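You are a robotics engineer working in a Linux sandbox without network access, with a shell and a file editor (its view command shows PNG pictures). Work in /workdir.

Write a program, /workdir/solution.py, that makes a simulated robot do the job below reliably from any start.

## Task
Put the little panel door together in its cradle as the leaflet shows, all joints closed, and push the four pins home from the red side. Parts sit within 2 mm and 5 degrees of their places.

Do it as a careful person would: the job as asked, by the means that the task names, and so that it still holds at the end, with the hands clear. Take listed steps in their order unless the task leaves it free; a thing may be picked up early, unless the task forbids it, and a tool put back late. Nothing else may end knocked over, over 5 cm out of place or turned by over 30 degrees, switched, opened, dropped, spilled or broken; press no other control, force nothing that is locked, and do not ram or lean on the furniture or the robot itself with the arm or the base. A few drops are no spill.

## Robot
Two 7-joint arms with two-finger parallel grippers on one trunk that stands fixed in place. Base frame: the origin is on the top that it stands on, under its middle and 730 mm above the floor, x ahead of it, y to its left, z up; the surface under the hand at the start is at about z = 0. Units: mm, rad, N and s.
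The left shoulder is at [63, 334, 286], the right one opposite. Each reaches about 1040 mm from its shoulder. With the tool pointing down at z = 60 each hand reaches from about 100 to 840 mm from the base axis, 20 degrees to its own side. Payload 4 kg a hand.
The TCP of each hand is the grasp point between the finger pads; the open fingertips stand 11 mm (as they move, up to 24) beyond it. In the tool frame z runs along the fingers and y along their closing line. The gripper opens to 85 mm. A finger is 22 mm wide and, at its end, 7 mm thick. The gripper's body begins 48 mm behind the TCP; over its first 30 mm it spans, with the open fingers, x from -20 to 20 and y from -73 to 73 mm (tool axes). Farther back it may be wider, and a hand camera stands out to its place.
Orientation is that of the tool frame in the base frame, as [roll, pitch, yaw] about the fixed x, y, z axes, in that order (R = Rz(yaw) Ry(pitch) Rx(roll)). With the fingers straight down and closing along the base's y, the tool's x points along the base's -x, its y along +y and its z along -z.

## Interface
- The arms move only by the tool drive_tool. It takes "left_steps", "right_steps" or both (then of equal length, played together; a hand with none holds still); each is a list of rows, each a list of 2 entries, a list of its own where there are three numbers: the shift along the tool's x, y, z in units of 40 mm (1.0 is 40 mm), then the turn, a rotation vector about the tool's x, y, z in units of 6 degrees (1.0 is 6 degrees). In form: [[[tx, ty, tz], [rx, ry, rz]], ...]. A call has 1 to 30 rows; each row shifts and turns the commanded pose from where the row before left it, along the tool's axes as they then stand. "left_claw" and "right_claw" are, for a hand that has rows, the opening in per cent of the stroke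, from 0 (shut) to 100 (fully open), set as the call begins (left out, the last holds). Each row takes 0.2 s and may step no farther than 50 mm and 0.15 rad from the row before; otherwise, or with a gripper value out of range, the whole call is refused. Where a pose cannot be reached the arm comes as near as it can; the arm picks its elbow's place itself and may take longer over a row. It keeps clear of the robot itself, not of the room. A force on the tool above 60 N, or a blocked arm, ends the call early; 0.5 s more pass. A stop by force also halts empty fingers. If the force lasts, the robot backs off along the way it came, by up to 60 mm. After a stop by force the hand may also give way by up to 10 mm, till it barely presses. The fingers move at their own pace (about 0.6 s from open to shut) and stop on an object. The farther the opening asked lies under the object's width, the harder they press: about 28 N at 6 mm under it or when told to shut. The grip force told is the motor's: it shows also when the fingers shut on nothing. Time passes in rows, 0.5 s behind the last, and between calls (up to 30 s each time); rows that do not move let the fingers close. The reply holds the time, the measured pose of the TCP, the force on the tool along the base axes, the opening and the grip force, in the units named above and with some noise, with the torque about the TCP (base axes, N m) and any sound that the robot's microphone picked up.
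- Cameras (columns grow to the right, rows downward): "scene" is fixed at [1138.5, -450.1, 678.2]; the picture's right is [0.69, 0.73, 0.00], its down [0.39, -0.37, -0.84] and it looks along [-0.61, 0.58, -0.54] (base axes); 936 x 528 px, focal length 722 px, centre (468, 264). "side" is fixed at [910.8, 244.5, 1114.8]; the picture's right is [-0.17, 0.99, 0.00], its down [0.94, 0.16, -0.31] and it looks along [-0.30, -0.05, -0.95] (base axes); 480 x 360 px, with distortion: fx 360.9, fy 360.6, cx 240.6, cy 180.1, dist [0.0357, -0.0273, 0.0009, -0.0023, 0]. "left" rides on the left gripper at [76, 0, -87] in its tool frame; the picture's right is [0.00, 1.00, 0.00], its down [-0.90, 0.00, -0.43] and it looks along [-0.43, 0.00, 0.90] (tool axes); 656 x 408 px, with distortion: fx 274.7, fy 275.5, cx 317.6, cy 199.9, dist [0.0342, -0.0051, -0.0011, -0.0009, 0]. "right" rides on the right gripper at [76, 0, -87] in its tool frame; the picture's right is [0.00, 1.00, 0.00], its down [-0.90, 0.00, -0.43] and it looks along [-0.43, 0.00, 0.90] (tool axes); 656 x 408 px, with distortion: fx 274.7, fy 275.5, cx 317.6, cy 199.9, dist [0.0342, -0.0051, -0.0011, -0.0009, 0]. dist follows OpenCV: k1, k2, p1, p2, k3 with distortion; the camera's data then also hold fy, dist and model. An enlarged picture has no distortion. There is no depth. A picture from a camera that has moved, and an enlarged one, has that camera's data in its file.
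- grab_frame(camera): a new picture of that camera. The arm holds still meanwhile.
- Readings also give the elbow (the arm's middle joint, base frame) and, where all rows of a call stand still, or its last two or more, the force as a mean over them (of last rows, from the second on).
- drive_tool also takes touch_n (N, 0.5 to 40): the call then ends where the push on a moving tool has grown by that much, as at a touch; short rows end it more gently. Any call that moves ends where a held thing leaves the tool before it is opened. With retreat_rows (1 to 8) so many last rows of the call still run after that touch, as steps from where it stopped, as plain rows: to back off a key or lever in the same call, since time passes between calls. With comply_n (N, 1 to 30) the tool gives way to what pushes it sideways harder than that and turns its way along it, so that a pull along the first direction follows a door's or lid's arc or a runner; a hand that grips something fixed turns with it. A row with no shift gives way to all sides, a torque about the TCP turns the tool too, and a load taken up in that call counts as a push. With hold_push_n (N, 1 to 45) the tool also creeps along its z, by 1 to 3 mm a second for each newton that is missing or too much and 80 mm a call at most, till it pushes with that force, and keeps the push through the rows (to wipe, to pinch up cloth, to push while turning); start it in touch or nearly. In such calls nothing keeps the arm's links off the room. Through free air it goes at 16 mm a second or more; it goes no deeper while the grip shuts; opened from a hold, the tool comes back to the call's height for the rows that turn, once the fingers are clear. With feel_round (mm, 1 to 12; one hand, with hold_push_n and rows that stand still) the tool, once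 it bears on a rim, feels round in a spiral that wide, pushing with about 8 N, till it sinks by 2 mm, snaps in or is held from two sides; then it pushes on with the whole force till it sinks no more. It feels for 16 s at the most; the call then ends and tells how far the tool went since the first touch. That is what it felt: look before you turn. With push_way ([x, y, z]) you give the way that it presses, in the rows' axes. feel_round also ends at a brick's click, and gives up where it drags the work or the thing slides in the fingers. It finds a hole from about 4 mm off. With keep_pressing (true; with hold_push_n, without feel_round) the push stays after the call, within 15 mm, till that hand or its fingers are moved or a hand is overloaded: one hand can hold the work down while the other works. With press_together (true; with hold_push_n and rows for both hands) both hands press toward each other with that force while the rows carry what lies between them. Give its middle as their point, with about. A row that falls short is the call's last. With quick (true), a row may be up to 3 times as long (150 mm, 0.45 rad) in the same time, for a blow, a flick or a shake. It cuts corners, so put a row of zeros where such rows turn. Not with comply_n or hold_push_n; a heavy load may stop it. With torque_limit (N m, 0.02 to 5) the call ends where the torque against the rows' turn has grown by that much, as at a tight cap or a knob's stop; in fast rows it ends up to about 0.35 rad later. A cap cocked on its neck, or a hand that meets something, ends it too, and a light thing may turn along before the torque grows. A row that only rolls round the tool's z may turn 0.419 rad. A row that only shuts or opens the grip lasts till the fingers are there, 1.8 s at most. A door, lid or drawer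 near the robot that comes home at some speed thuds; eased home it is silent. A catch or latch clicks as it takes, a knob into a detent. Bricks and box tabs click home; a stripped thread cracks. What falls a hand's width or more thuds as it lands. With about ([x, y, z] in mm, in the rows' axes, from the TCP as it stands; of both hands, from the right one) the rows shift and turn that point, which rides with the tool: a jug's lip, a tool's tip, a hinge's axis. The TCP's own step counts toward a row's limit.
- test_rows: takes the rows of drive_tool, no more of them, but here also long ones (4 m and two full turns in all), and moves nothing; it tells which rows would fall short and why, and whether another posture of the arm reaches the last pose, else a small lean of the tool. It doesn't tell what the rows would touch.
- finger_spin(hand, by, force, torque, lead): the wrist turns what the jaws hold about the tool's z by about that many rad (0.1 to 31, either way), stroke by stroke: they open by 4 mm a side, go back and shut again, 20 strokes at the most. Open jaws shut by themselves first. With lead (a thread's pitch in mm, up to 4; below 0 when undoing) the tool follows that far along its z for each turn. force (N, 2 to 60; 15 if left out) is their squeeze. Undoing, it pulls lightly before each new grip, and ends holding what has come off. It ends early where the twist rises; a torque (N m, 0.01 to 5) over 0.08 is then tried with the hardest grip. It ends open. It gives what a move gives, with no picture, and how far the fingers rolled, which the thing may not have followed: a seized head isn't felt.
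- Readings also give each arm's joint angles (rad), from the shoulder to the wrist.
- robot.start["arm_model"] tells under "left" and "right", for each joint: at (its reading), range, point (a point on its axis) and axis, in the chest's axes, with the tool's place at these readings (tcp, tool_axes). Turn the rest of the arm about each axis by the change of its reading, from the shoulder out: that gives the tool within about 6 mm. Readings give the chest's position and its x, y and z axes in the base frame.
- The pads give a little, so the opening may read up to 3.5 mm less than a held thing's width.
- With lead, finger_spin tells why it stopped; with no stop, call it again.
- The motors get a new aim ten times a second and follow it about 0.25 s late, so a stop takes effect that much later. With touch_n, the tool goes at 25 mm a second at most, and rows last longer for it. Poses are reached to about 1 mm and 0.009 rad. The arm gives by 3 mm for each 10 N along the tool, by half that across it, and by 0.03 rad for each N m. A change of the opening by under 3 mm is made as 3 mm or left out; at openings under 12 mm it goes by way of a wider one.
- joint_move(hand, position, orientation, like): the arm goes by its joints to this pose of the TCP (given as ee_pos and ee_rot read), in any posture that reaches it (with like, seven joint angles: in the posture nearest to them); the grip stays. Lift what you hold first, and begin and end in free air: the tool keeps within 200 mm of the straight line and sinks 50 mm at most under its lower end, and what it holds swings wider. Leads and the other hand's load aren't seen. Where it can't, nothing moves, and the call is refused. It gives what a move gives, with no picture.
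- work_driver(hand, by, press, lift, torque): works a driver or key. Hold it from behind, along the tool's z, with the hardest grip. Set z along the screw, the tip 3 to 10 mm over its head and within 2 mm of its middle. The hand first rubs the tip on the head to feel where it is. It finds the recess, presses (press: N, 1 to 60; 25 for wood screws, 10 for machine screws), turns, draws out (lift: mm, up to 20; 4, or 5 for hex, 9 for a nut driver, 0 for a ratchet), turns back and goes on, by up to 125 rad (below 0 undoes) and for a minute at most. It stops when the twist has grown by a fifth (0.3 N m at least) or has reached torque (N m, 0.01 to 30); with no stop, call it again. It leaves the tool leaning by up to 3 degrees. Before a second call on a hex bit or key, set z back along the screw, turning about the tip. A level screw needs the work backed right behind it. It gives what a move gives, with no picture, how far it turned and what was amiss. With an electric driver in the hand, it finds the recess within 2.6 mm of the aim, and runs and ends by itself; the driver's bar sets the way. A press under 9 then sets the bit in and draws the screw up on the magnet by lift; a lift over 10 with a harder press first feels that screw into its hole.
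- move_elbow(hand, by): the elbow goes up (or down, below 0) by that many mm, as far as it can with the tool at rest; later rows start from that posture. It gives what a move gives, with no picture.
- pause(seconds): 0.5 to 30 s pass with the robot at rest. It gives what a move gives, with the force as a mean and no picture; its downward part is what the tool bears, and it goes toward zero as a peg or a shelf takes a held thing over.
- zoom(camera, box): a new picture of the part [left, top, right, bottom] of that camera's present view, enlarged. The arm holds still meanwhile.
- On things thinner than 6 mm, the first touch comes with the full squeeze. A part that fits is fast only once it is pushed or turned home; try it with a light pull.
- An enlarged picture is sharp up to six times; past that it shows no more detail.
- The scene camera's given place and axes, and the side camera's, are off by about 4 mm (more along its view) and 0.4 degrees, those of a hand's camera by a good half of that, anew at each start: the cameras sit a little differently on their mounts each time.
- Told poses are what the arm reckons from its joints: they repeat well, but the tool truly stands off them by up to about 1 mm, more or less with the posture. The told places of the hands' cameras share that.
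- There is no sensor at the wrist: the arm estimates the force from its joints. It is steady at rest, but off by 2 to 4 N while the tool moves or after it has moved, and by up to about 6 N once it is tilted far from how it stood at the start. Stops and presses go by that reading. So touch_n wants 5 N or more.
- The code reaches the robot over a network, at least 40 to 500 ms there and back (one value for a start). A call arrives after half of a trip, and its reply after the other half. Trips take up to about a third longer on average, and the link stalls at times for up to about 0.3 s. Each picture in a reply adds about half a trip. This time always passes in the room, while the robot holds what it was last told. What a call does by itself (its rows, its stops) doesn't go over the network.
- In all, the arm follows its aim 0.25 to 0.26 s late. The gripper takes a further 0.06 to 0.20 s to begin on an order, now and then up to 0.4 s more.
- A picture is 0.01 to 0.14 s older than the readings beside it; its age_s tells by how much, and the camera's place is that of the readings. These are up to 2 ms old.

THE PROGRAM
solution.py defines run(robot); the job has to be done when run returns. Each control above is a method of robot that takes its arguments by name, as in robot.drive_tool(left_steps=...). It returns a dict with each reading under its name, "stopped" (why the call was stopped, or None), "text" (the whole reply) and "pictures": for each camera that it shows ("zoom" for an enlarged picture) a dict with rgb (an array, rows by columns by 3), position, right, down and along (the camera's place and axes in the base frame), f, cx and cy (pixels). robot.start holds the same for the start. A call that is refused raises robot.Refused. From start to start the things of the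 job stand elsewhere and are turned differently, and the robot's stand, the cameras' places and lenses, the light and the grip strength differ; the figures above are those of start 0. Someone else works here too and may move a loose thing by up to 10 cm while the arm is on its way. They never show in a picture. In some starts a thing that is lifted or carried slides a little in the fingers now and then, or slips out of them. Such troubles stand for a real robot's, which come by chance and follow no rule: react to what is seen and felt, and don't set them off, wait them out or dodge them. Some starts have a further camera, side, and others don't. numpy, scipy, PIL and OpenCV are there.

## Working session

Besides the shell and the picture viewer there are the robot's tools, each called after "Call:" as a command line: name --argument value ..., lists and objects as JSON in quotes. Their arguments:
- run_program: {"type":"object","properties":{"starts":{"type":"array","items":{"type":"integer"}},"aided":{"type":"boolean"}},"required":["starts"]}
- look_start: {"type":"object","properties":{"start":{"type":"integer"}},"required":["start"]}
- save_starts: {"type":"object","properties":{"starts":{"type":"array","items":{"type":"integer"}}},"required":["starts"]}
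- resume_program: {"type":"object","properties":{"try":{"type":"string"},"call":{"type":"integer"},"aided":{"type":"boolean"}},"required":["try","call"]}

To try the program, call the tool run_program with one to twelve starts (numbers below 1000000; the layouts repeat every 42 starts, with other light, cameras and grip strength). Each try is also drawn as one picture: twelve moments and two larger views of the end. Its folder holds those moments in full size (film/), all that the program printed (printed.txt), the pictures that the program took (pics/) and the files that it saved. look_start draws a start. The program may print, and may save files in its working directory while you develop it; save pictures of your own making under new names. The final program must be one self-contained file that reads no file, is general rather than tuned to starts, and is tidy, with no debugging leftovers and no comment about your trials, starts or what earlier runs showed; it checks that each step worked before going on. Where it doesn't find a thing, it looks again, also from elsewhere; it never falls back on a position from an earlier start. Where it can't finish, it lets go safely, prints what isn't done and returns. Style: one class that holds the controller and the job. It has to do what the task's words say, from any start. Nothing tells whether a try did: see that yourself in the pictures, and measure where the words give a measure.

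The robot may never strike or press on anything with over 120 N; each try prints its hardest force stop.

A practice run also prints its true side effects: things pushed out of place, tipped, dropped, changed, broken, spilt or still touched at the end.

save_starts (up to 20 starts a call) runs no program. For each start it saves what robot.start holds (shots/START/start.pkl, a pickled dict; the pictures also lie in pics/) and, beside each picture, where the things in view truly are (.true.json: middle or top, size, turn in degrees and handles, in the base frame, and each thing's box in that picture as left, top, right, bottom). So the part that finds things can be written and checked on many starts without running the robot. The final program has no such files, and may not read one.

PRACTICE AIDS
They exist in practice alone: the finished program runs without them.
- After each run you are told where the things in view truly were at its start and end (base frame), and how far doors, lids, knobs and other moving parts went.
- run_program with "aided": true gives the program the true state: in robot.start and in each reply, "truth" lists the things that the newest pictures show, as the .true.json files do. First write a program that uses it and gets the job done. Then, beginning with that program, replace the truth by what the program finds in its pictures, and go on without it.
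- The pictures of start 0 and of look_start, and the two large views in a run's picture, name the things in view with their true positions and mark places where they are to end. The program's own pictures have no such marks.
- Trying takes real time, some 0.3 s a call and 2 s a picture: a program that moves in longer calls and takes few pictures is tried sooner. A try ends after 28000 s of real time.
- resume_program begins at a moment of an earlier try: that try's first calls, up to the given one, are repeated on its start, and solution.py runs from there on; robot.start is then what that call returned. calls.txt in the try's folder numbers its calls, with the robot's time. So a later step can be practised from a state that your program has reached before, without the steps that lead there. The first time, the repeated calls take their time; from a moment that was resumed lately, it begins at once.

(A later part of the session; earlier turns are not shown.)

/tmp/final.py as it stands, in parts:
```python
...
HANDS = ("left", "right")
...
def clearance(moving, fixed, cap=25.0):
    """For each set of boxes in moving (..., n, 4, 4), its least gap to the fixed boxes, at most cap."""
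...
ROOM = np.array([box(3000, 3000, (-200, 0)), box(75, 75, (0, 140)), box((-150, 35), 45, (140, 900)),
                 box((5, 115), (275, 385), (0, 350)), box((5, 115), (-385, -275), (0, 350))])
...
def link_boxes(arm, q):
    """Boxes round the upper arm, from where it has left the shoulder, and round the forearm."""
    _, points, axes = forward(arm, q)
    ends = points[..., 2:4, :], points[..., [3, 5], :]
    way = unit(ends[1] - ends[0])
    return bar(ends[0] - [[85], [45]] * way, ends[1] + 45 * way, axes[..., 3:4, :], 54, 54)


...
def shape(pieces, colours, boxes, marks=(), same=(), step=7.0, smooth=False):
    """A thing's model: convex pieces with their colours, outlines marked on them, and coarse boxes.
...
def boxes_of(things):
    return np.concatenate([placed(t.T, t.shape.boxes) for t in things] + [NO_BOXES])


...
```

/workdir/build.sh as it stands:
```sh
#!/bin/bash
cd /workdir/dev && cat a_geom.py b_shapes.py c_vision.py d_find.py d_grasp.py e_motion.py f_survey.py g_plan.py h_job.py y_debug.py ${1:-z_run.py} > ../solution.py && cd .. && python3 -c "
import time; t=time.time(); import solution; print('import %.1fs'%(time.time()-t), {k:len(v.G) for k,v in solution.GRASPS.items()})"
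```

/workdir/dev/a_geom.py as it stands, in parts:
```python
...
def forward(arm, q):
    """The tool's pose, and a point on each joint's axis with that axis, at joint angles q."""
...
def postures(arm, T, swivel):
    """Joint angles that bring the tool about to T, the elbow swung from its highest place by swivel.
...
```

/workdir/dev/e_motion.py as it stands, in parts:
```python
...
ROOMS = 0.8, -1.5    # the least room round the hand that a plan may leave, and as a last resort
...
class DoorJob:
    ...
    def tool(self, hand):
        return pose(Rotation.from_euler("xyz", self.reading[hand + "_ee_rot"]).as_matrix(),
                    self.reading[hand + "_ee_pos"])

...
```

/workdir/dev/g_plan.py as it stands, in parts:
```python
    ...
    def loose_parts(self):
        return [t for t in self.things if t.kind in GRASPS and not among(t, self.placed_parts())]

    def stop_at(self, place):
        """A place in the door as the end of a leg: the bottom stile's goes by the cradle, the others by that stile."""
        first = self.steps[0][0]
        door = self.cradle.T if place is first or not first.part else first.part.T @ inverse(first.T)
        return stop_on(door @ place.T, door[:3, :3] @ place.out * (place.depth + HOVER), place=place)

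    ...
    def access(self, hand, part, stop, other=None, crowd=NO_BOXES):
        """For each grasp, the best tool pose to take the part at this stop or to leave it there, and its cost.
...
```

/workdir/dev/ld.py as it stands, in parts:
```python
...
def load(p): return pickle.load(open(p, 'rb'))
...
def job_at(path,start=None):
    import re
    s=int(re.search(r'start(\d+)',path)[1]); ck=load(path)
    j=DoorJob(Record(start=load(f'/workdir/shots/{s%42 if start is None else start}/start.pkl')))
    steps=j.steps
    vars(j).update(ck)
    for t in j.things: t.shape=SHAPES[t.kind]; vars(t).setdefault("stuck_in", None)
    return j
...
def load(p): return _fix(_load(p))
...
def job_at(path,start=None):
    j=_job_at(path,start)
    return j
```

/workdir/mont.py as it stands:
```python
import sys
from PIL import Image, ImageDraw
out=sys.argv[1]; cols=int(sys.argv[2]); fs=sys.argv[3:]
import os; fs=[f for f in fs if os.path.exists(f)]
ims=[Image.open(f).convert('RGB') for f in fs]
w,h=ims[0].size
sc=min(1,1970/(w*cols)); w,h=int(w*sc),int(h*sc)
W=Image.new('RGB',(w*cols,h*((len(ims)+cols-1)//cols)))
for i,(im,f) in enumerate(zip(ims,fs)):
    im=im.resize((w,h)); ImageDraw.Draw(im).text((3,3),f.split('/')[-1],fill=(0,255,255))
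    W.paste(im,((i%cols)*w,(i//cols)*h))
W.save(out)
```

```bash
cd /workdir/runs/039_start629388; awk 'NR>=300 && NR<=660{printf "%s:%d:%s ", $1,$2,substr($4,1,1)} END{print ""}' calls.txt; python3 - <<'E'
import glob,json,numpy as np
zs=[l.split() for l in open('calls.txt') if 'zoom' in l]
fs=sorted(glob.glob('pics/*_zoom.json'))
print(len(zs),len(fs))
for z,f in zip(zs,fs):
    d=json.load(open(f))
    if 330<int(z[0])<640 and d['position'][0]<1000: print(z[0],z[1],f[5:8],np.round(d['position']).astype(int).tolist(),np.round(d['along'],1).tolist(),int(d['f']),end=' | ')
E
cat /workdir/dev/ld.py
```

```text
300:558:d 301:559:d 302:562:d 303:563:d 304:566:d 305:569:j 306:570:j 307:570:z 308:571:z 309:573:d 310:573:z 311:573:z 312:575:d 313:575:d 314:576:d 315:579:d 316:580:z 317:580:z 318:581:d 319:585:d 320:585:z 321:585:z 322:587:d 323:589:d 324:589:z 325:590:z 326:597:j 327:604:j 328:605:d 329:605:z 330:607:d 331:610:d 332:610:z 333:611:d 334:612:d 335:613:d 336:616:d 337:618:d 338:620:d 339:625:j 340:627:j 341:630:j 342:634:j 343:636:j 344:636:z 345:636:z 346:638:d 347:639:z 348:639:z 349:640:d 350:641:d 351:642:d 352:645:d 353:645:z 354:645:z 355:648:d 356:648:z 357:649:z 358:651:d 359:651:z 360:651:z 361:653:d 362:655:d 363:655:z 364:655:z 365:661:j 366:665:j 367:669:j 368:670:d 369:670:z 370:672:d 371:674:d 372:675:z 373:676:d 374:677:d 375:678:d 376:681:d 377:682:d 378:685:d 379:692:j 380:696:j 381:699:j 382:700:j 383:700:z 384:700:z 385:703:d 386:703:z 387:703:z 388:705:d 389:706:d 390:707:d 391:710:d 392:710:z 393:710:z 394:713:d 395:714:z 396:714:z 397:716:d 398:716:z 399:717:z 400:718:d 401:720:d 402:721:z 403:721:z 404:738:j 405:741:j 406:745:j 407:746:d 408:746:z 409:747:d 410:750:d 411:751:z 412:752:d 413:753:d 414:754:d 415:757:d 416:758:d 417:760:d 418:761:j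 419:768:j 420:769:z 421:769:z 422:770:d 423:771:d 424:772:d 425:773:d 426:776:d 427:779:d 428:780:d 429:783:d 430:785:j 431:788:j 432:790:j 433:794:j 434:795:d 435:795:z 436:796:d 437:799:d 438:800:z 439:801:d 440:802:d 441:802:d 442:805:d 443:807:d 444:809:d 445:815:j 446:820:j 447:821:j 448:821:z 449:822:z 450:824:d 451:824:z 452:824:z 453:826:d 454:827:d 455:828:d 456:831:d 457:831:z 458:831:z 459:836:d 460:836:z 461:836:z 462:839:d 463:839:z 464:840:z 465:844:d 466:844:z 467:845:z 468:847:d 469:847:z 470:848:z 471:852:d 472:853:z 473:853:z 474:855:d 475:857:d 476:857:z 477:858:z 478:870:j 479:871:d 480:871:z 481:872:d 482:875:d 483:876:z 484:877:d 485:878:d 486:879:d 487:882:d 488:884:d 489:886:d 490:891:j 491:893:d 492:895:d 493:896:d 494:900:j 495:900:z 496:902:j 497:905:j 498:905:z 499:910:j 500:910:z 501:917:j 502:917:z 503:919:j 504:919:z 505:926:j 506:929:j 507:929:z 508:935:j 509:935:z 510:940:j 511:941:z 512:949:j 513:951:d 514:959:j 515:959:z 516:963:j 517:964:z 518:968:j 519:971:j 520:971:z 521:977:j 522:977:z 523:982:j 524:985:j 525:986:z 526:997:j 527:1001:j 528:1001:z 529:1004:j 530:1004:z 531:1009:j 532:1009:z 533:1015:j 534:1019:j 535:1019:z 536:1028:j 537:1028:z 538:1030:j 539:1036:j 540:1036:z 541:1048:j 542:1049:z 543:1059:j 544:1059:z 545:1063:j 546:1064:z 547:1077:j 548:1081:j 549:1081:z 550:1084:j 551:1085:z 552:1088:j 553:1090:j 554:1090:z 555:1095:j 556:1095:z 557:1098:j 558:1098:z 559:1107:j 560:1107:z 561:1112:j 562:1119:j 563:1120:z 564:1123:j 565:1124:z 566:1127:j 567:1128:z 568:1137:j 569:1141:j 570:1142:z 571:1148:j 572:1148:z 573:1152:j 574:1153:j 575:1153:z 576:1155:j 577:1157:j 578:1160:j 579:1160:z 580:1170:j 581:1170:z 582:1172:j 583:1179:j 584:1179:z 585:1190:j 586:1191:j 587:1191:z 588:1195:j 589:1195:z 590:1200:j 591:1200:z 592:1212:j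 593:1215:j 594:1215:z 595:1221:j 596:1221:z 597:1231:j 598:1233:j 599:1233:z 600:1239:j 601:1241:j 602:1241:z 603:1246:j 604:1246:z 605:1254:j 606:1256:j 607:1256:z 608:1271:j 609:1271:z 610:1276:j 611:1276:z 612:1282:j 613:1282:z 614:1286:j 615:1286:z 616:1290:j 617:1290:z 618:1297:j 619:1297:z 620:1300:j 621:1300:z 622:1307:j 623:1308:z 624:1314:j 625:1318:j 626:1319:z 627:1321:j 628:1321:z 629:1325:j 630:1325:z 631:1331:j 632:1332:j 633:1333:z 634:1336:j 635:1336:z 636:1339:j 637:1339:z 638:1344:j 639:1344:z 640:1345:j 641:1349:j 642:1349:z 643:1354:j 644:1355:z 645:1357:j 646:1358:z 647:1365:j 648:1365:z 649:1374:j 650:1374:z 651:1378:j 652:1379:z 653:1385:j 654:1394:j 655:1396:j 656:1396:z 657:1401:j 658:1402:z 659:1407:j 660:1407:z 
283 283
332 610.4 375 [609, -10, 184] [0.5, 0.3, -0.8] 725 | 344 636.2 388 [560, 467, 120] [-0.4, -0.7, -0.6] 411 | 347 639.0 391 [546, 443, 123] [-0.4, -0.7, -0.6] 417 | 353 645.6 398 [541, 431, 122] [-0.4, -0.7, -0.6] 429 | 356 648.9 401 [535, 422, 122] [-0.4, -0.7, -0.6] 406 | 359 651.4 404 [533, 416, 123] [-0.4, -0.7, -0.6] 394 | 363 655.6 408 [556, 457, 212] [-0.4, -0.7, -0.6] 667 | 369 670.5 414 [604, -29, 211] [0.4, -0.4, -0.8] 921 | 372 675.1 417 [637, -68, 184] [0.4, -0.4, -0.8] 723 | 383 700.4 429 [742, 369, 114] [-0.1, -0.9, -0.5] 410 | 386 703.5 432 [728, 343, 112] [-0.1, -0.9, -0.5] 413 | 392 710.4 438 [723, 331, 112] [-0.1, -0.9, -0.5] 425 | 395 714.1 441 [716, 323, 112] [-0.1, -0.9, -0.5] 402 | 398 716.8 444 [713, 319, 111] [-0.1, -0.9, -0.5] 392 | 402 721.0 449 [699, 383, 186] [-0.1, -0.9, -0.5] 661 | 408 746.4 455 [697, -192, 227] [-0.2, -0.2, -1.0] 852 | 411 751.0 458 [702, -184, 173] [-0.2, -0.2, -1.0] 662 | 420 769.1 468 [455, -7, 182] [-0.4, 0.2, -0.9] 365 | 435 795.6 483 [452, -4, 225] [-0.4, 0.2, -0.9] 845 | 438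 800.0 487 [454, -10, 169] [-0.4, 0.2, -0.9] 650 | 448 821.8 497 [465, 298, 315] [0.2, 0.4, -0.9] 358 | 451 824.6 500 [452, 272, 310] [0.2, 0.4, -0.9] 349 | 457 831.4 506 [446, 257, 311] [0.2, 0.4, -0.9] 317 | 460 836.5 509 [446, 257, 310] [0.2, 0.4, -0.9] 314 | 463 839.7 513 [442, 249, 311] [0.2, 0.4, -0.9] 328 | 466 844.9 516 [442, 249, 311] [0.2, 0.4, -0.9] 328 | 469 847.9 519 [438, 244, 311] [0.2, 0.4, -0.9] 338 | 472 853.0 522 [437, 244, 311] [0.2, 0.4, -0.9] 338 | 476 857.6 526 [436, 240, 412] [0.2, 0.4, -0.9] 608 | 480 871.5 530 [477, -164, 222] [-0.4, 0.1, -0.9] 857 | 483 876.1 533 [472, -171, 166] [-0.4, 0.1, -0.9] 660 | 495 900.7 546 [803, 192, 324] [-0.4, -0.2, -0.9] 373 | 498 905.9 549 [649, 260, 323] [-0.1, -0.7, -0.7] 338 | 500 910.4 551 [536, 134, 323] [0.3, -0.5, -0.8] 338 | 502 917.3 553 [622, -10, 323] [-0.0, 0.5, -0.9] 364 | 504 919.9 555 [746, 63, 344] [-0.2, 0.2, -1.0] 372 | 507 929.6 558 [665, 205, 324] [-0.4, -0.5, -0.7] 347 | 509 935.4 561 [417, 205, 324] [0.3, -0.4, -0.8] 364 | 511 941.0 563 [541, -10, 324] [-0.2, 0.5, -0.8] 364 | 515 959.5 567 [603, 17, 324] [0.3, -0.4, -0.8] 363 | 517 964.1 569 [727, -197, 324] [-0.2, 0.5, -0.8] 364 | 520 971.5 572 [811, 357, 345] [-0.2, -0.1, -1.0] 372 | 522 977.2 574 [610, 383, 325] [0.3, -0.4, -0.8] 364 | 525 986.0 578 [736, 170, 325] [-0.1, 0.6, -0.8] 364 | 528 1001.2 581 [662, 22, 324] [-0.4, -0.2, -0.9] 373 | 530 1004.8 583 [414, 22, 324] [0.4, -0.4, -0.8] 363 | 532 1009.7 585 [537, -192, 324] [-0.2, 0.5, -0.8] 363 | 535 1019.6 588 [669, 389, 324] [-0.6, -0.2, -0.8] 363 | 537 1028.7 590 [422, 388, 325] [0.6, -0.2, -0.8] 363 | 540 1036.2 593 [544, 145, 386] [-0.2, 0.4, -0.9] 434 | 542 1049.0 596 [475, 209, 325] [-0.5, -0.3, -0.8] 363 | 544 1059.7 598 [228, 209, 324] [0.6, 0.1, -0.8] 347 | 546 1064.0 600 [352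, -5, 324] [0.0, 0.6, -0.8] 364 | 549 1081.5 603 [799, -192, 343] [-0.2, -0.1, -1.0] 372 | 551 1085.0 605 [599, -166, 323] [0.3, -0.4, -0.8] 364 | 554 1090.3 608 [723, -379, 323] [-0.2, 0.5, -0.8] 363 | 556 1095.5 610 [471, 26, 324] [-0.5, -0.4, -0.8] 363 | 558 1098.6 612 [224, 25, 324] [0.5, -0.4, -0.8] 363 | 560 1107.7 615 [348, -188, 324] [-0.0, 0.6, -0.8] 363 | 563 1120.0 618 [814, 539, 346] [-0.2, -0.1, -1.0] 372 | 565 1124.0 620 [615, 566, 325] [0.3, -0.4, -0.8] 364 | 567 1128.1 622 [739, 352, 325] [-0.2, 0.5, -0.8] 363 | 570 1142.1 625 [657, -160, 322] [-0.4, -0.2, -0.9] 372 | 572 1148.2 627 [410, -161, 323] [0.4, -0.4, -0.8] 363 | 575 1153.4 630 [533, -376, 323] [-0.2, 0.5, -0.8] 363 | 579 1160.6 634 [479, 392, 324] [-0.6, -0.1, -0.8] 364 | 581 1170.7 637 [232, 392, 325] [0.6, -0.1, -0.8] 363 | 584 1179.6 640 [355, 178, 325] [-0.2, 0.6, -0.8] 365 | 587 1191.8 643 [673, 571, 326] [-0.4, -0.2, -0.9] 372 | 589 1195.4 645 [425, 569, 326] [0.5, -0.4, -0.8] 364 | 591 1200.6 647 [549, 357, 326] [-0.2, 0.5, -0.8] 364 | 594 1215.5 650 [468, -156, 323] [-0.5, -0.3, -0.8] 363 | 596 1221.6 652 [221, -157, 324] [0.6, -0.2, -0.8] 364 | 599 1233.3 656 [345, -371, 323] [0.0, 0.6, -0.8] 364 | 602 1241.2 659 [482, 574, 326] [-0.5, -0.3, -0.8] 364 | 604 1246.3 661 [236, 574, 326] [0.6, -0.3, -0.8] 363 | 607 1256.5 664 [360, 360, 325] [-0.0, 0.6, -0.8] 364 | 609 1271.9 666 [619, 749, 325] [0.3, -0.4, -0.8] 363 | 611 1276.8 668 [743, 535, 326] [-0.2, 0.5, -0.8] 364 | 613 1282.5 670 [676, 754, 325] [-0.4, -0.2, -0.9] 372 | 615 1286.9 672 [428, 754, 326] [0.3, -0.4, -0.8] 363 | 617 1290.8 674 [552, 540, 326] [-0.2, 0.5, -0.8] 364 | 619 1297.4 676 [486, 758, 326] [-0.5, -0.3, -0.8] 364 | 621 1300.6 679 [238, 756, 326] [0.4, -0.4, -0.8] 363 | 623 1308.0 681 [364, 543, 326] [-0.1, 0.6, -0.8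] 364 | 626 1319.0 684 [660, -8, 323] [-0.4, -0.2, -0.9] 373 | 628 1321.5 686 [506, 60, 323] [-0.1, -0.5, -0.8] 364 | 630 1325.7 688 [394, -66, 324] [0.4, -0.3, -0.9] 364 | 633 1333.0 691 [478, -210, 323] [-0.0, 0.5, -0.9] 362 | 635 1336.5 693 [643, -176, 324] [-0.5, 0.3, -0.8] 364 | 637 1339.2 695 [658, -161, 323] [-0.6, -0.3, -0.8] 363 | 639 1344.2 697 [410, -161, 323] [0.4, -0.4, -0.8] 363 | import sys, pickle
sys.path.insert(0, '/workdir')
from solution import *
import solution
def load(p): return pickle.load(open(p, 'rb'))
solution.log=lambda *a: print(*map(solution._fmt,a)); log=solution.log
def job_at(path,start=None):
    import re
    s=int(re.search(r'start(\d+)',path)[1]); ck=load(path)
    j=DoorJob(Record(start=load(f'/workdir/shots/{s%42 if start is None else start}/start.pkl')))
    steps=j.steps
    vars(j).update(ck)
    for t in j.things: t.shape=SHAPES[t.kind]; vars(t).setdefault("stuck_in", None)
    return j
def show(legs):
    return [(l.hand,l.part.kind,l.put.place and l.put.place.name,np.array(l.terms),l.width,l.take.tool[:3,2],l.put.tool[:3,2]) for l in legs or []]
_load=load
def _fix(x):
    if isinstance(x,Record) and hasattr(x,'rgb') and not hasattr(x,'cast'): x.cast=np.float32([0,0,0])
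    elif isinstance(x,(list,tuple)):
        for y in x: _fix(y)
    return x
def load(p): return _fix(_load(p))
_job_at=job_at
def job_at(path,start=None):
    j=_job_at(path,start)
    return j
```

```bash
cd /workdir/runs/037_start97; ls ck_*; grep -n "CHECKPOINT\|PLAN\|leg\|FAILED" log.txt | cut -c1-200 | tail -30
```

```text
ck_110.pkl
ck_147.pkl
ck_191.pkl
ck_231.pkl
ck_264.pkl
ck_296.pkl
ck_330.pkl
ck_376.pkl
ck_439.pkl
ck_503.pkl
ck_64.pkl
ck_651.pkl
34:64 CHECKPOINT survey 141.40
35:64 PLAN bottom stile ((left bottom stile [1.8 0.0 2.8] 18 [0.0 -0.0 -1.0] [-0.0 -0.0 -1.0])) 0.80 141.40
72:110 CHECKPOINT bottom stile 201.10
73:110 PLAN centre rail ((left centre rail [0.2 0.6 0.0] 36.00 [-0.2 0.4 -0.9] [0.7 0.2 -0.7])) 0.80 201.10
104:147 CHECKPOINT centre rail 258.60
105:147 PLAN first end rail ((left first end rail [0.3 1.1 0.1] 36.00 [-0.2 0.0 -1.0] [0.9 0.3 -0.3])) 0.80 258.60
134:191 CHECKPOINT first end rail 332.80
135:191 PLAN second end rail ((left second end rail [0.9 1.8 1.2] 36.00 [0.6 -0.1 -0.8] [0.7 0.2 -0.7])) 0.80 332.80
163:231 CHECKPOINT second end rail 395.50
164:231 PLAN first panel ((left first panel [0.0 0.0 0.0] 13.80 [0.0 -0.0 -1.0] [-0.0 -0.0 -1.0])) 0.80 395.50
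190:264 CHECKPOINT first panel 444.10
191:264 PLAN second panel ((left second panel [0.0 0.0 0.0] 13.80 [-0.0 -0.0 -1.0] [-0.0 -0.0 -1.0])) 0.80 444.10
216:296 CHECKPOINT second panel 489.20
217:296 PLAN top stile ((left top stile [0.0 0.0 0.7] 18 [0.0 -0.0 -1.0] [-0.0 -0.0 -1.0])) 0.80 489.20
246:330 CHECKPOINT top stile 534.60
247:330 PLAN first lower pin ((left first lower pin [0.7 1.1 2.8] 15 [-0.0 -0.9 -0.5] [-0.3 -0.8 -0.6])) 0.80 534.60
275:376 CHECKPOINT first lower pin 601.70
276:376 PLAN second lower pin ((left None [6.0 1.1 0.8] 52 [0.0 -0.0 -1.0] [-0.0 -0.0 -1.0]) (left second lower pin [1.1 1.4 1.8] 15 [0.0 -0.3 -1.0] [-0.1 -0.5 -0.8])) 0.80 601.70
310:439 CHECKPOINT second lower pin 713.70
311:439 PLAN first upper pin ((right None [6.0 1.2 0.8] 52 [-0.0 -0.1 -1.0] [-0.0 -0.0 -1.0]) (left second upper pin [0.3 1.1 0.4] 15 [-0.0 -0.0 -1.0] [0.3 -0.9 -0.3])) 0.80 713.70
345:503 CHECKPOINT first upper pin 813.40
346:503 PLAN first upper pin ((left None [6.0 13.1 0.8] 52 [0.1 -0.2 -1.0] [-0.0 -0.0 -1.0]) (left first upper pin [0.3 1.1 0.9] 15 [-0.0 -0.0 -1.0] [0.1 -0.2 -1.0])) -1.50 813.40
447:651 CHECKPOINT first upper pin 1060.00
```

```bash
cd /workdir/runs/039_start629388; python3 ../../mont.py /tmp/m.png 3 pics/530_zoom.png pics/533_zoom.png pics/546_zoom.png pics/549_zoom.png pics/555_zoom.png pics/527_zoom.png; ls film; sed -n 476,497p calls.txt
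```

```text
00_0s.png
01_58s.png
02_104s.png
03_178s.png
04_285s.png
05_396s.png
06_611s.png
07_797s.png
08_986s.png
09_1233s.png
10_1448s.png
11_1721s.png
476 857.6 s zoom
477 858.1 s zoom
478 870.0 s joint_move
479 871.3 s drive_tool
480 871.5 s zoom
481 872.8 s drive_tool
482 875.9 s drive_tool
483 876.1 s zoom
484 877.3 s drive_tool
485 878.2 s drive_tool
486 879.1 s drive_tool
487 882.2 s drive_tool
488 884.0 s drive_tool
489 886.1 s drive_tool
490 891.5 s joint_move
491 893.0 s drive_tool
492 895.3 s drive_tool
493 896.6 s drive_tool
494 900.5 s joint_move
495 900.7 s zoom
496 902.7 s joint_move
497 905.7 s joint_move
```

View /tmp/m.png

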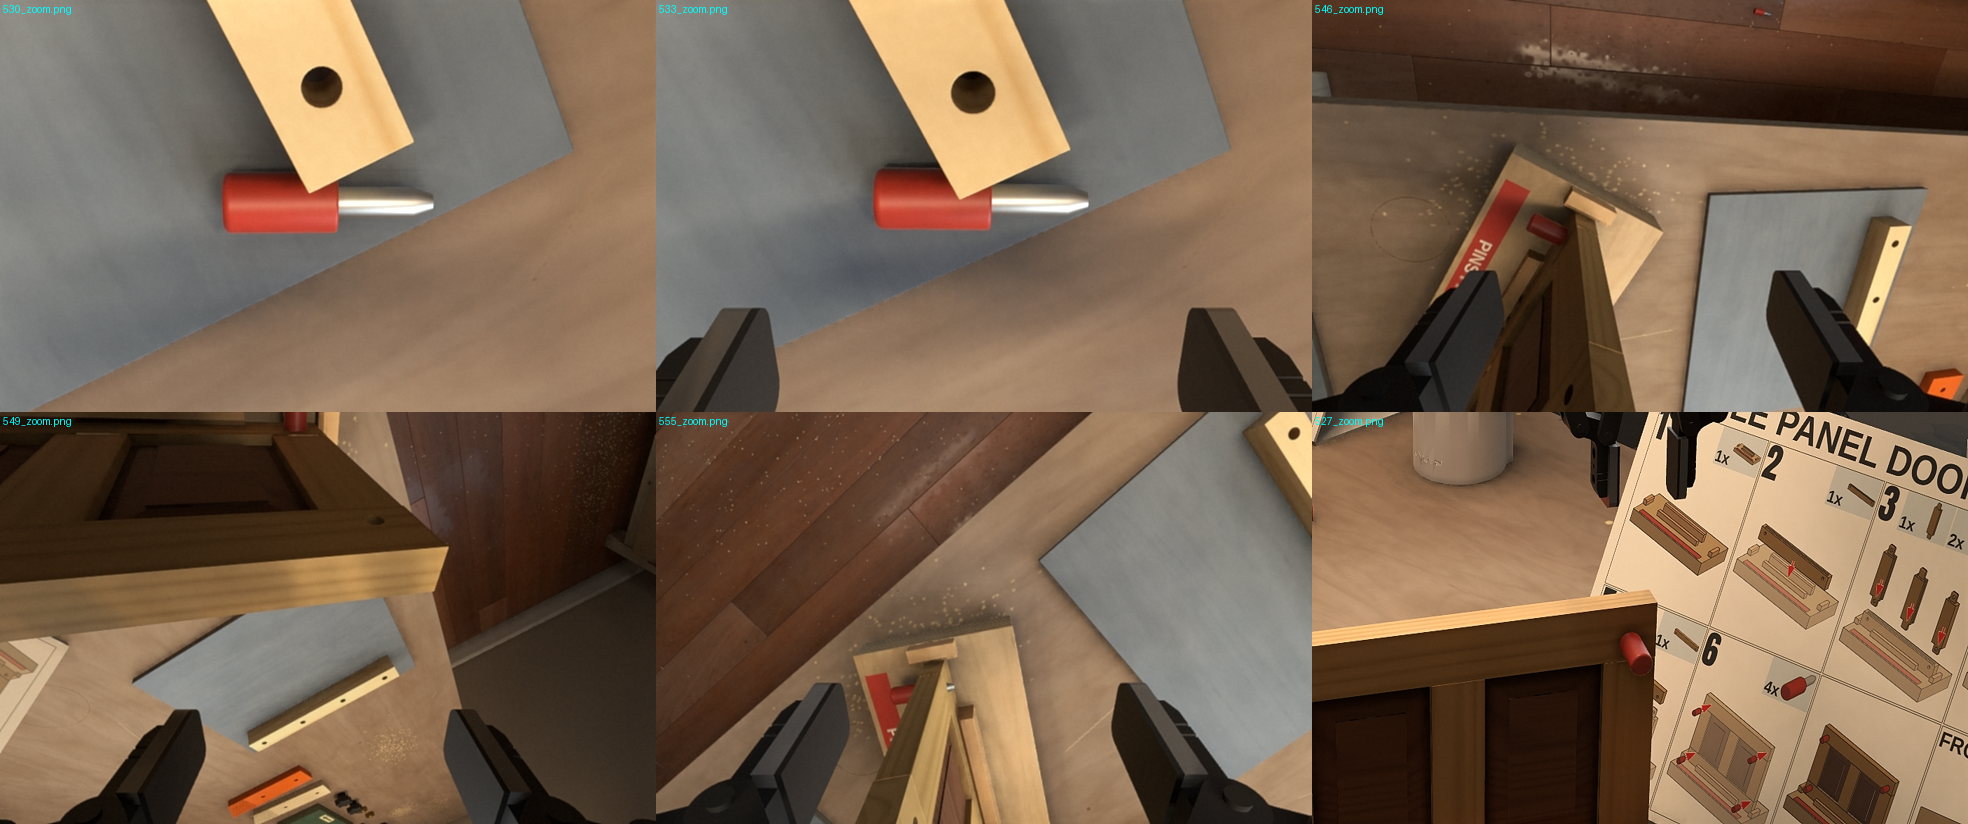

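Call:
save_starts --starts '[772561,629388]'

```text
shots/772561: start.pkl, pics/000_scene.true.json, pics/000_right.true.json, pics/000_left.true.json, pics/000_side.true.json
shots/629388: start.pkl, pics/000_scene.true.json, pics/000_right.true.json, pics/000_left.true.json, pics/000_side.true.json
```

```bash
cd /workdir; ./build.sh; cat > /tmp/r1.py <<'E'
exec(open('/workdir/dev/ld.py').read())
import time
j=job_at('/workdir/runs/037_start97/ck_330.pkl',772561)
for t in j.things: print(t.kind,t.T[:3,3],np.round(np.degrees(np.arctan2(t.T[1,0],t.T[0,0]))))
print(j.walls[:,:3,3], j.unknown_height)
for h in HANDS: print(h,j.arms[h].shoulder, j.tool(h)[:3,3])
pins=[t for t in j.loose_parts()]
for place in j.steps[-2]+j.steps[-1]:
    for j.least_room in ROOMS:
        for h in HANDS:
            a=j.access(h,pins[0],j.stop_at(place)); k=a.total.argmin()
            print(place.name,j.least_room,h,np.isfinite(a.cost).sum(),a.total[k],a.tool[k,:3,2])
E
cd /tmp; python3 r1.py
```

```text
import 1.8s {'stile': 752, 'end rail': 1092, 'centre rail': 546, 'panel': 104, 'pin': 710}
cradle [582.56 177.84   0.06] 111.0
leaflet [253.25 219.59   1.8 ] 84.0
rail board [557.89 501.54   0.31] 96.0
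stile board [ 566.49 -134.69   -0.28] 92.0
stile [583.13 177.96  58.09] 111.0
stile [583.67 178.29 212.09] 111.0
pin [ 483.37 -188.52   16.58] 104.0
pin [ 677.32 -236.31   16.03] 90.0
pin [ 408.6  -226.23   26.84] -0.0
pin [ 434.45 -193.25   16.15] 2.0
panel [604.18 123.44 134.93] 111.0
panel [562.61 232.8  134.84] 111.0
end rail [541.83 287.49 135.  ] -69.0
end rail [624.97  68.76 135.18] 111.0
centre rail [583.4  178.12 135.09] 111.0
[[-306.63  207.85    0.68]
 [ 569.69 -787.44   -1.71]
 [ 553.38 1150.14    1.26]] 45.0
left [ 60.17 329.99 285.9 ] [583.  179.4 330.6]
right [  60.03 -330.01  285.9 ] [ 399.9 -590.2  419.9]
first lower pin 0.8 left 0 inf [ 0.93  0.36 -0.  ]
first lower pin 0.8 right 0 inf [ 0.93  0.36 -0.  ]
first lower pin -1.5 left 0 inf [ 0.93  0.36 -0.  ]
first lower pin -1.5 right 0 inf [ 0.93  0.36 -0.  ]
second lower pin 0.8 left 40 2.61873347464594 [-0.07 -0.55 -0.84]
second lower pin 0.8 right 0 inf [ 0.93  0.36 -0.  ]
second lower pin -1.5 left 55 2.61873347464594 [-0.07 -0.55 -0.84]
second lower pin -1.5 right 0 inf [ 0.93  0.36 -0.  ]
first upper pin 0.8 left 58 1.1532440485936477 [-0.   -0.73 -0.68]
first upper pin 0.8 right 6 2.3094893450193577 [-0.1   0.99 -0.  ]
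first upper pin -1.5 left 68 1.1532440485936477 [-0.   -0.73 -0.68]
first upper pin -1.5 right 14 2.3094893450193577 [-0.1   0.99 -0.  ]
second upper pin 0.8 left 67 0.8727147017716197 [-0. -0. -1.]
second upper pin 0.8 right 0 inf [ 0.93  0.36 -0.  ]
second upper pin -1.5 left 75 0.8727147017716197 [-0. -0. -1.]
second upper pin -1.5 right 0 inf [ 0.93  0.36 -0.  ]
```

```bash
cd /workdir; cat > /tmp/r2.py <<'E'
exec(open('/workdir/dev/ld.py').read())
import time
j=job_at('/workdir/runs/037_start97/ck_330.pkl',772561)
pins=[t for t in j.loose_parts()]
place=j.steps[-2][0]
old=j.reach
names=['room']*len(ROOM)+['wall']*3+[t.kind for t in j.things if t is not pins[0] for b in t.shape.boxes]
def reach(hand,stations,fixed,near=None):
    arm=j.arms[hand]; SW=np.array([0,.25,-.25,.5,-.5,.8,-.8,1.1,-1.1,1.4,-1.4])
    q,room=postures(arm,stations[:,:,None],SW)
    r=np.where(np.abs(q-q[:,:1]).max((1,3))<1.3,room.min(1),-1)
    print(hand,len(stations),'best rooms',np.sort(r.max(1))[::-1][:8])
    for i,k in zip(*np.nonzero(r>0.03)):
        L=link_boxes(arm,q[i,:,k]); g=np.array([[clearance(L[:,m:m+1],fixed[n:n+1],60).min() for n in range(len(fixed))] for m in (0,1)])
        m,n=np.unravel_index(g.argmin(),g.shape)
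        if g.min()>-25: print('  ',i,stations[i,0,:3,2],SW[k],'room %.2f'%r[i,k],'gap %.1f'%g.min(),m,names[n],q[i,0,k])
    return old(hand,stations,fixed,near)
j.reach=reach
j.least_room=-1.5
for h in HANDS: j.access(h,pins[0],j.stop_at(place))
E
cd /tmp; python3 r2.py | cut -c1-170 | head -90; grep -n "def link_boxes" -A8 /workdir/dev/a_geom.py /workdir/bak/dev_*/a_geom.py | grep "return bar"
```

```text
left 44 best rooms [0.51 0.45 0.33 0.32 0.31 0.29 0.27 0.25]
   0 [-0.25 -0.75 -0.61] 0.0 room 0.29 gap -13.8 0 leaflet [ 0.01  1.24  0.    0.86 -0.86  1.47  0.13]
   3 [-0.25 -0.75 -0.61] 0.0 room 0.27 gap -15.6 0 leaflet [ 0.01  1.25  0.    0.85 -0.86  1.47  0.13]
   6 [-0.25 -0.75 -0.61] 0.0 room 0.31 gap -13.1 0 leaflet [ 0.01  1.24 -0.    0.86 -0.86  1.48  0.13]
   6 [-0.25 -0.75 -0.61] 0.25 room 0.31 gap -24.3 0 leaflet [-0.09  1.25 -0.26  0.86 -0.63  1.4   0.05]
   6 [-0.25 -0.75 -0.61] -0.25 room 0.27 gap -24.9 0 leaflet [ 0.1   1.25  0.26  0.86 -1.08  1.57  0.2 ]
   9 [-0.25 -0.75 -0.61] 0.0 room 0.22 gap -17.2 0 leaflet [ 0.01  1.25  0.    0.83 -0.86  1.49  0.12]
   12 [-0.25 -0.75 -0.61] 0.0 room 0.19 gap -19.2 0 leaflet [ 0.01  1.26 -0.    0.82 -0.86  1.48  0.12]
   15 [-0.25 -0.75 -0.61] 0.0 room 0.23 gap -16.4 0 leaflet [ 0.01  1.25 -0.    0.84 -0.86  1.49  0.12]
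   18 [-0.25 -0.75 -0.61] 0.0 room 0.14 gap -21.3 0 leaflet [ 0.01  1.26 -0.    0.81 -0.86  1.5   0.11]
   21 [-0.25 -0.75 -0.61] 0.0 room 0.32 gap -12.4 0 leaflet [ 0.01  1.23  0.    0.87 -0.86  1.48  0.14]
   21 [-0.25 -0.75 -0.61] 0.25 room 0.32 gap -23.5 0 leaflet [-0.09  1.24 -0.26  0.87 -0.63  1.4   0.05]
   21 [-0.25 -0.75 -0.61] -0.25 room 0.27 gap -24.2 0 leaflet [ 0.1   1.24  0.26  0.87 -1.08  1.58  0.2 ]
   24 [-0.25 -0.75 -0.61] 0.0 room 0.12 gap -23.6 0 leaflet [ 0.01  1.27  0.    0.8  -0.86  1.49  0.11]
   27 [-0.25 -0.75 -0.61] 0.0 room 0.24 gap -15.7 0 leaflet [ 0.    1.24  0.    0.84 -0.86  1.49  0.13]
   30 [-0.25 -0.75 -0.61] 0.0 room 0.15 gap -20.4 0 leaflet [ 0.    1.26 -0.    0.81 -0.85  1.5   0.11]
   33 [-0.2  -0.88 -0.43] 0.0 room 0.35 gap -17.0 0 leaflet [-0.06  1.29 -0.    0.94 -1.05  1.51  0.43]
   34 [-0.25 -0.75 -0.61] 0.0 room 0.33 gap -11.8 0 leaflet [ 0.    1.23 -0.    0.87 -0.86  1.48  0.14]
   34 [-0.25 -0.75 -0.61] 0.25 room 0.33 gap -22.7 0 leaflet [-0.09  1.24 -0.26  0.87 -0.63  1.4   0.05]
   34 [-0.25 -0.75 -0.61] -0.25 room 0.27 gap -23.5 0 leaflet [ 0.1   1.24  0.26  0.87 -1.08  1.58  0.2 ]
   37 [-0.2  -0.88 -0.43] 0.0 room 0.34 gap -19.4 0 leaflet [-0.06  1.3   0.    0.92 -1.05  1.52  0.41]
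   38 [-0.25 -0.75 -0.61] 0.0 room 0.25 gap -14.9 0 leaflet [ 0.    1.24  0.    0.84 -0.85  1.49  0.13]
   41 [-0.25 -0.75 -0.61] 0.0 room 0.16 gap -19.5 0 leaflet [ 0.    1.25 -0.    0.82 -0.85  1.5   0.12]
right 20 best rooms [-0.42 -0.42 -0.42 -0.42 -0.42 -0.43 -0.43 -0.43]
```

```bash
cd /workdir; grep -n "STOPPED\|TRUTH-OFF\|PLAN\|POSTURE" runs/037_start98/log.txt | cut -c1-200; ls runs/037_start98/ck*; ls -la bak; grep -n "def link_boxes" -A6 bak/*/a_geom.py | grep "return bar"; cat > /tmp/r3.py <<'E'
exec(open('/workdir/dev/ld.py').read())
j=job_at('/workdir/runs/037_start97/ck_330.pkl',772561)
a=j.arms['left']; print(a.points,a.axes,a.upper,a.fore,a.hand)
q=np.array([0,1.23,0,.87,-.86,1.48,.14]); print(forward(a,q)[1]); L=link_boxes(a,q); print(L[0])
lf=[t for t in j.things if t.kind=='leaflet'][0]; print(boxes_of([lf])); print([clearance(L[:1],b[None]) for b in boxes_of([lf])])
E
python3 /tmp/r3.py
```

```text
4:13 POSTURE right 0.12 [0.2 0.0 0.0 1.5 -0.2 1.7 2.2] [0.1 0.0 -0.1 1.5 -0.2 1.7 2.2] time: 31.1 left_ee_pos: [400.5, 589.9, 420.4] left_ee_rot: [-3.141, -0.002, 1.569] left_ft_force: [2.7, -1.3, 1.5
23:64 POSTURE left 0.14 [-0.3 0.0 0.0 2.1 0.6 0.6 -0.5] [-0.4 0.0 -0.1 2.1 0.6 0.6 -0.5] time: 141.5 left_ee_pos: [435.4, 521.5, 281.5] left_ee_rot: [-2.861, -0.517, 0.283] left_ft_force: [1.7, -1.1, 
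42:81 PLAN bottom stile ((right None [1.4 0.0 0.1] 18 [-0.3 0.0 -1.0] [0.3 1.0 -0.0]) (left bottom stile [1.8 0.1 2.8] 18 [0.0 -1.0 0.0] [0.0 0.0 -1.0])) 0.80 185.40
78:136 PLAN centre rail ((left centre rail [0.5 2.3 1.3] 36.00 [-0.3 -0.6 -0.7] [0.5 0.0 -0.9])) 0.80 279.30
107:174 PLAN first end rail ((left None [0.1 0.2 0.7] 36.00 [0.1 0.0 -1.0] [0.0 0.0 -1.0]) (left first end rail [0.0 1.3 0.3] 36.00 [0.9 -0.0 -0.5] [0.5 -0.0 -0.9])) 0.80 333.40
147:238 TRUTH-OFF oak end rail [713.0 577.0 18.0] -156.00 90 377.20
153:255 PLAN second end rail () -1.50 489.60
157:260 TRUTH-OFF oak end rail [697.0 536.0 17.0] -177.00 82 44.78
165:279 PLAN second end rail () -1.50 554.50
167:279 PLAN second end rail ((left second end rail [0.1 3.1 1.1] 36.00 [-0.1 0.9 -0.4] [0.5 0.0 -0.9])) 0.80 554.50
168:281 STOPPED joint_move stopped (left hand): the arm was blocked (upper arm on something outside); the commanded pose is now the measured one
171:281 PLAN second end rail ((left second end rail [2.0 3.4 1.1] 36.00 [-0.1 0.9 -0.4] [0.5 0.0 -0.9])) 0.80 565.10
172:282 POSTURE left 0.17 [0.2 1.5 -0.5 0.6 1.5 1.9 -2.2] [0.2 1.4 -0.3 0.7 1.4 1.8 -2.2] time: 566.5 left_ee_pos: [712.0, 417.2, 95.4] left_ee_rot: [-3.138, -1.174, 1.601] left_ft_force: [3.2, 2.0, 2
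173:282 STOPPED joint_move stopped (left hand): the arm was blocked (upper arm on something outside); the commanded pose is now the measured one
176:282 PLAN second end rail ((left second end rail [0.1 7.1 1.1] 36.00 [-0.1 0.9 -0.4] [0.5 0.0 -0.9])) 0.80 566.50
177:283 STOPPED joint_move stopped (left hand): the arm was blocked (upper arm on something outside); the commanded pose is now the measured one
180:283 PLAN second end rail ((left None [0.1 0.7 0.7] 36.00 [-0.0 0.1 -1.0] [0.0 0.0 -1.0]) (left second end rail [0.0 1.3 1.0] 36.00 [0.9 -0.0 -0.5] [0.5 0.0 -0.9])) 0.80 568.40
196:322 POSTURE left 0.15 [-0.6 0.2 -0.5 2.2 0.1 0.2 -3.0] [-0.6 0.2 -0.4 2.2 -0.1 0.2 -2.8] time: 655.2 left_ee_pos: [500.6, 399.0, 193.2] left_ee_rot: [3.142, 0.52, 3.141] left_ft_force: [1.3, -1.2,
221:346 PLAN first panel ((left first panel [0.0 0.0 0.0] 13.80 [-0.0 -0.0 -1.0] [0.0 -0.0 -1.0])) 0.80 689.10
248:377 PLAN second panel ((left second panel [0.0 0.0 0.0] 13.80 [-0.0 -0.0 -1.0] [0.0 -0.0 -1.0])) 0.80 733.60
274:408 PLAN top stile ((left None [3.4 5.3 0.0] 36 [0.0 0.0 -1.0] [0.4 -0.6 -0.7]) (right top stile [0.1 0.0 0.9] 18 [0.1 0.8 -0.6] [0.0 0.5 -0.9])) -1.50 776.20
312:460 PLAN first lower pin ((right first lower pin [1.1 2.0 1.6] 15 [0.2 0.1 -1.0] [-0.3 0.5 -0.8])) 0.80 847.80
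338:499 PLAN second lower pin ((left second lower pin [1.1 3.2 2.7] 15 [0.3 0.0 -1.0] [-0.3 -0.5 -0.8])) 0.80 908.80
363:537 PLAN first upper pin ((left None [0.3 2.1 1.1] 15 [-0.1 0.0 -1.0] [0.0 0.0 -1.0]) (right first upper pin [0.3 1.1 0.4] 15 [0.0 0.0 -1.0] [-0.0 1.0 -0.0])) 0.80 957.00
398:599 PLAN second upper pin ((right None [6.0 2.9 0.8] 52 [0.0 -0.1 -1.0] [0.0 0.0 -1.0]) (left second upper pin [0.3 1.1 0.6] 15 [0.0 0.0 -1.0] [0.0 -0.3 -1.0])) 0.80 1060.30
409:627 POSTURE left 0.27 [0.6 0.0 0.3 1.1 -0.2 1.2 1.2] [0.4 0.0 0.0 1.1 -0.2 1.2 1.2] time: 1113.8 left_ee_pos: [526.6, 81.3, 643.3] left_ee_rot: [-2.393, -0.484, -1.742] left_ft_force: [1.1, 0.6, 0
runs/037_start98/ck_136.pkl
runs/037_start98/ck_174.pkl
runs/037_start98/ck_237.pkl
runs/037_start98/ck_255.pkl
runs/037_start98/ck_279.pkl
runs/037_start98/ck_281.pkl
runs/037_start98/ck_282.pkl
runs/037_start98/ck_283.pkl
runs/037_start98/ck_346.pkl
runs/037_start98/ck_377.pkl
runs/037_start98/ck_408.pkl
runs/037_start98/ck_460.pkl
runs/037_start98/ck_499.pkl
runs/037_start98/ck_537.pkl
runs/037_start98/ck_599.pkl
runs/037_start98/ck_670.pkl
runs/037_start98/ck_81.pkl
total 312
drwxr-xr-x 12 agent agent   4096 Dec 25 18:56 .
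drwxr-xr-x  8 agent agent   4096 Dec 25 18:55 ..
-rw-r--r--  1 agent agent   6509 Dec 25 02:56 a_geom.py
-rw-r--r--  1 agent agent  13184 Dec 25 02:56 b_shapes.py
-rw-r--r--  1 agent agent  11101 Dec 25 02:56 c_vision.py
-rw-r--r--  1 agent agent  19778 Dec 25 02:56 d_find.py
-rw-r--r--  1 agent agent   4201 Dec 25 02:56 d_grasp.py
drwxr-xr-x  2 agent agent   4096 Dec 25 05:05 dev_0505
drwxr-xr-x  2 agent agent   4096 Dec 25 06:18 dev_0618
drwxr-xr-x  2 agent agent   4096 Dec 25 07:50 dev_0800
drwxr-xr-x  2 agent agent   4096 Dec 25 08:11 dev_0811
drwxr-xr-x  2 agent agent   4096 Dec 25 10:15 dev_1015
drwxr-xr-x  2 agent agent   4096 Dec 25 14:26 dev_1430
drwxr-xr-x  2 agent agent   4096 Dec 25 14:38 dev_1500
drwxr-xr-x  2 agent agent   4096 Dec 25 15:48 dev_1600
drwxr-xr-x  2 agent agent   4096 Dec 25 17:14 dev_1735
drwxr-xr-x  2 agent agent   4096 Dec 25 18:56 dev_1900
-rw-r--r--  1 agent agent  11382 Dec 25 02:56 e_motion.py
-rw-r--r--  1 agent agent   9529 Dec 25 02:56 f_survey.py
-rw-r--r--  1 agent agent 137143 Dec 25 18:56 final_1900.py
-rw-r--r--  1 agent agent  10831 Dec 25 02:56 g_plan.py
-rw-r--r--  1 agent agent  18432 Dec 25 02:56 h_job.py
-rw-r--r--  1 agent agent   4171 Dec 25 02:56 y_debug.py
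[[  60.17  329.99  157.6 ]
 [  60.2   335.39  285.9 ]
 [  60.16  341.77  496.34]
 [  60.15  335.4   706.62]
 [  60.12  329.05  915.03]
 [  60.09  328.9  1021.02]
 [  60.13  328.76 1188.52]] [[ 0.  0. -1.]
 [ 0.  1.  0.]
 [-0. -0.  1.]
 [ 0.  1. -0.]
 [ 0.  0.  1.]
 [ 0.  1. -0.]
 [-0.  0.  1.]] 420.7156432413185 314.4040402569158 309.50011924166813
[[ 60.17 329.99 157.6 ]
 [ 60.2  335.39 285.9 ]
 [258.53 341.73 356.28]
 [456.71 335.3  426.57]
 [636.62 328.89 321.38]
 [728.19 328.78 267.99]
 [686.34 202.26 166.51]]
[[  0.33   0.03   0.94 338.78]
 [ -0.     1.    -0.03 339.13]
 [ -0.94   0.01   0.33 384.74]
 [ 54.    54.   170.19   1.  ]]
[[[  0.1   -0.86  -0.5  273.65]
  [  1.     0.09   0.05 217.39]
  [  0.    -0.5    0.87 133.8 ]
  [210.     3.   151.2    1.  ]]

 [[  0.1   -1.     0.   253.25]
  [  1.     0.1   -0.   219.59]
  [  0.     0.     1.     2.8 ]
  [210.    96.     1.     1.  ]]

 [[  0.1   -1.     0.   195.53]
  [  1.     0.1   -0.   225.13]
  [  0.     0.     1.   101.81]
  [140.    38.   100.     1.  ]]]
[13.683791348334484, 25.0, 25.0]
```

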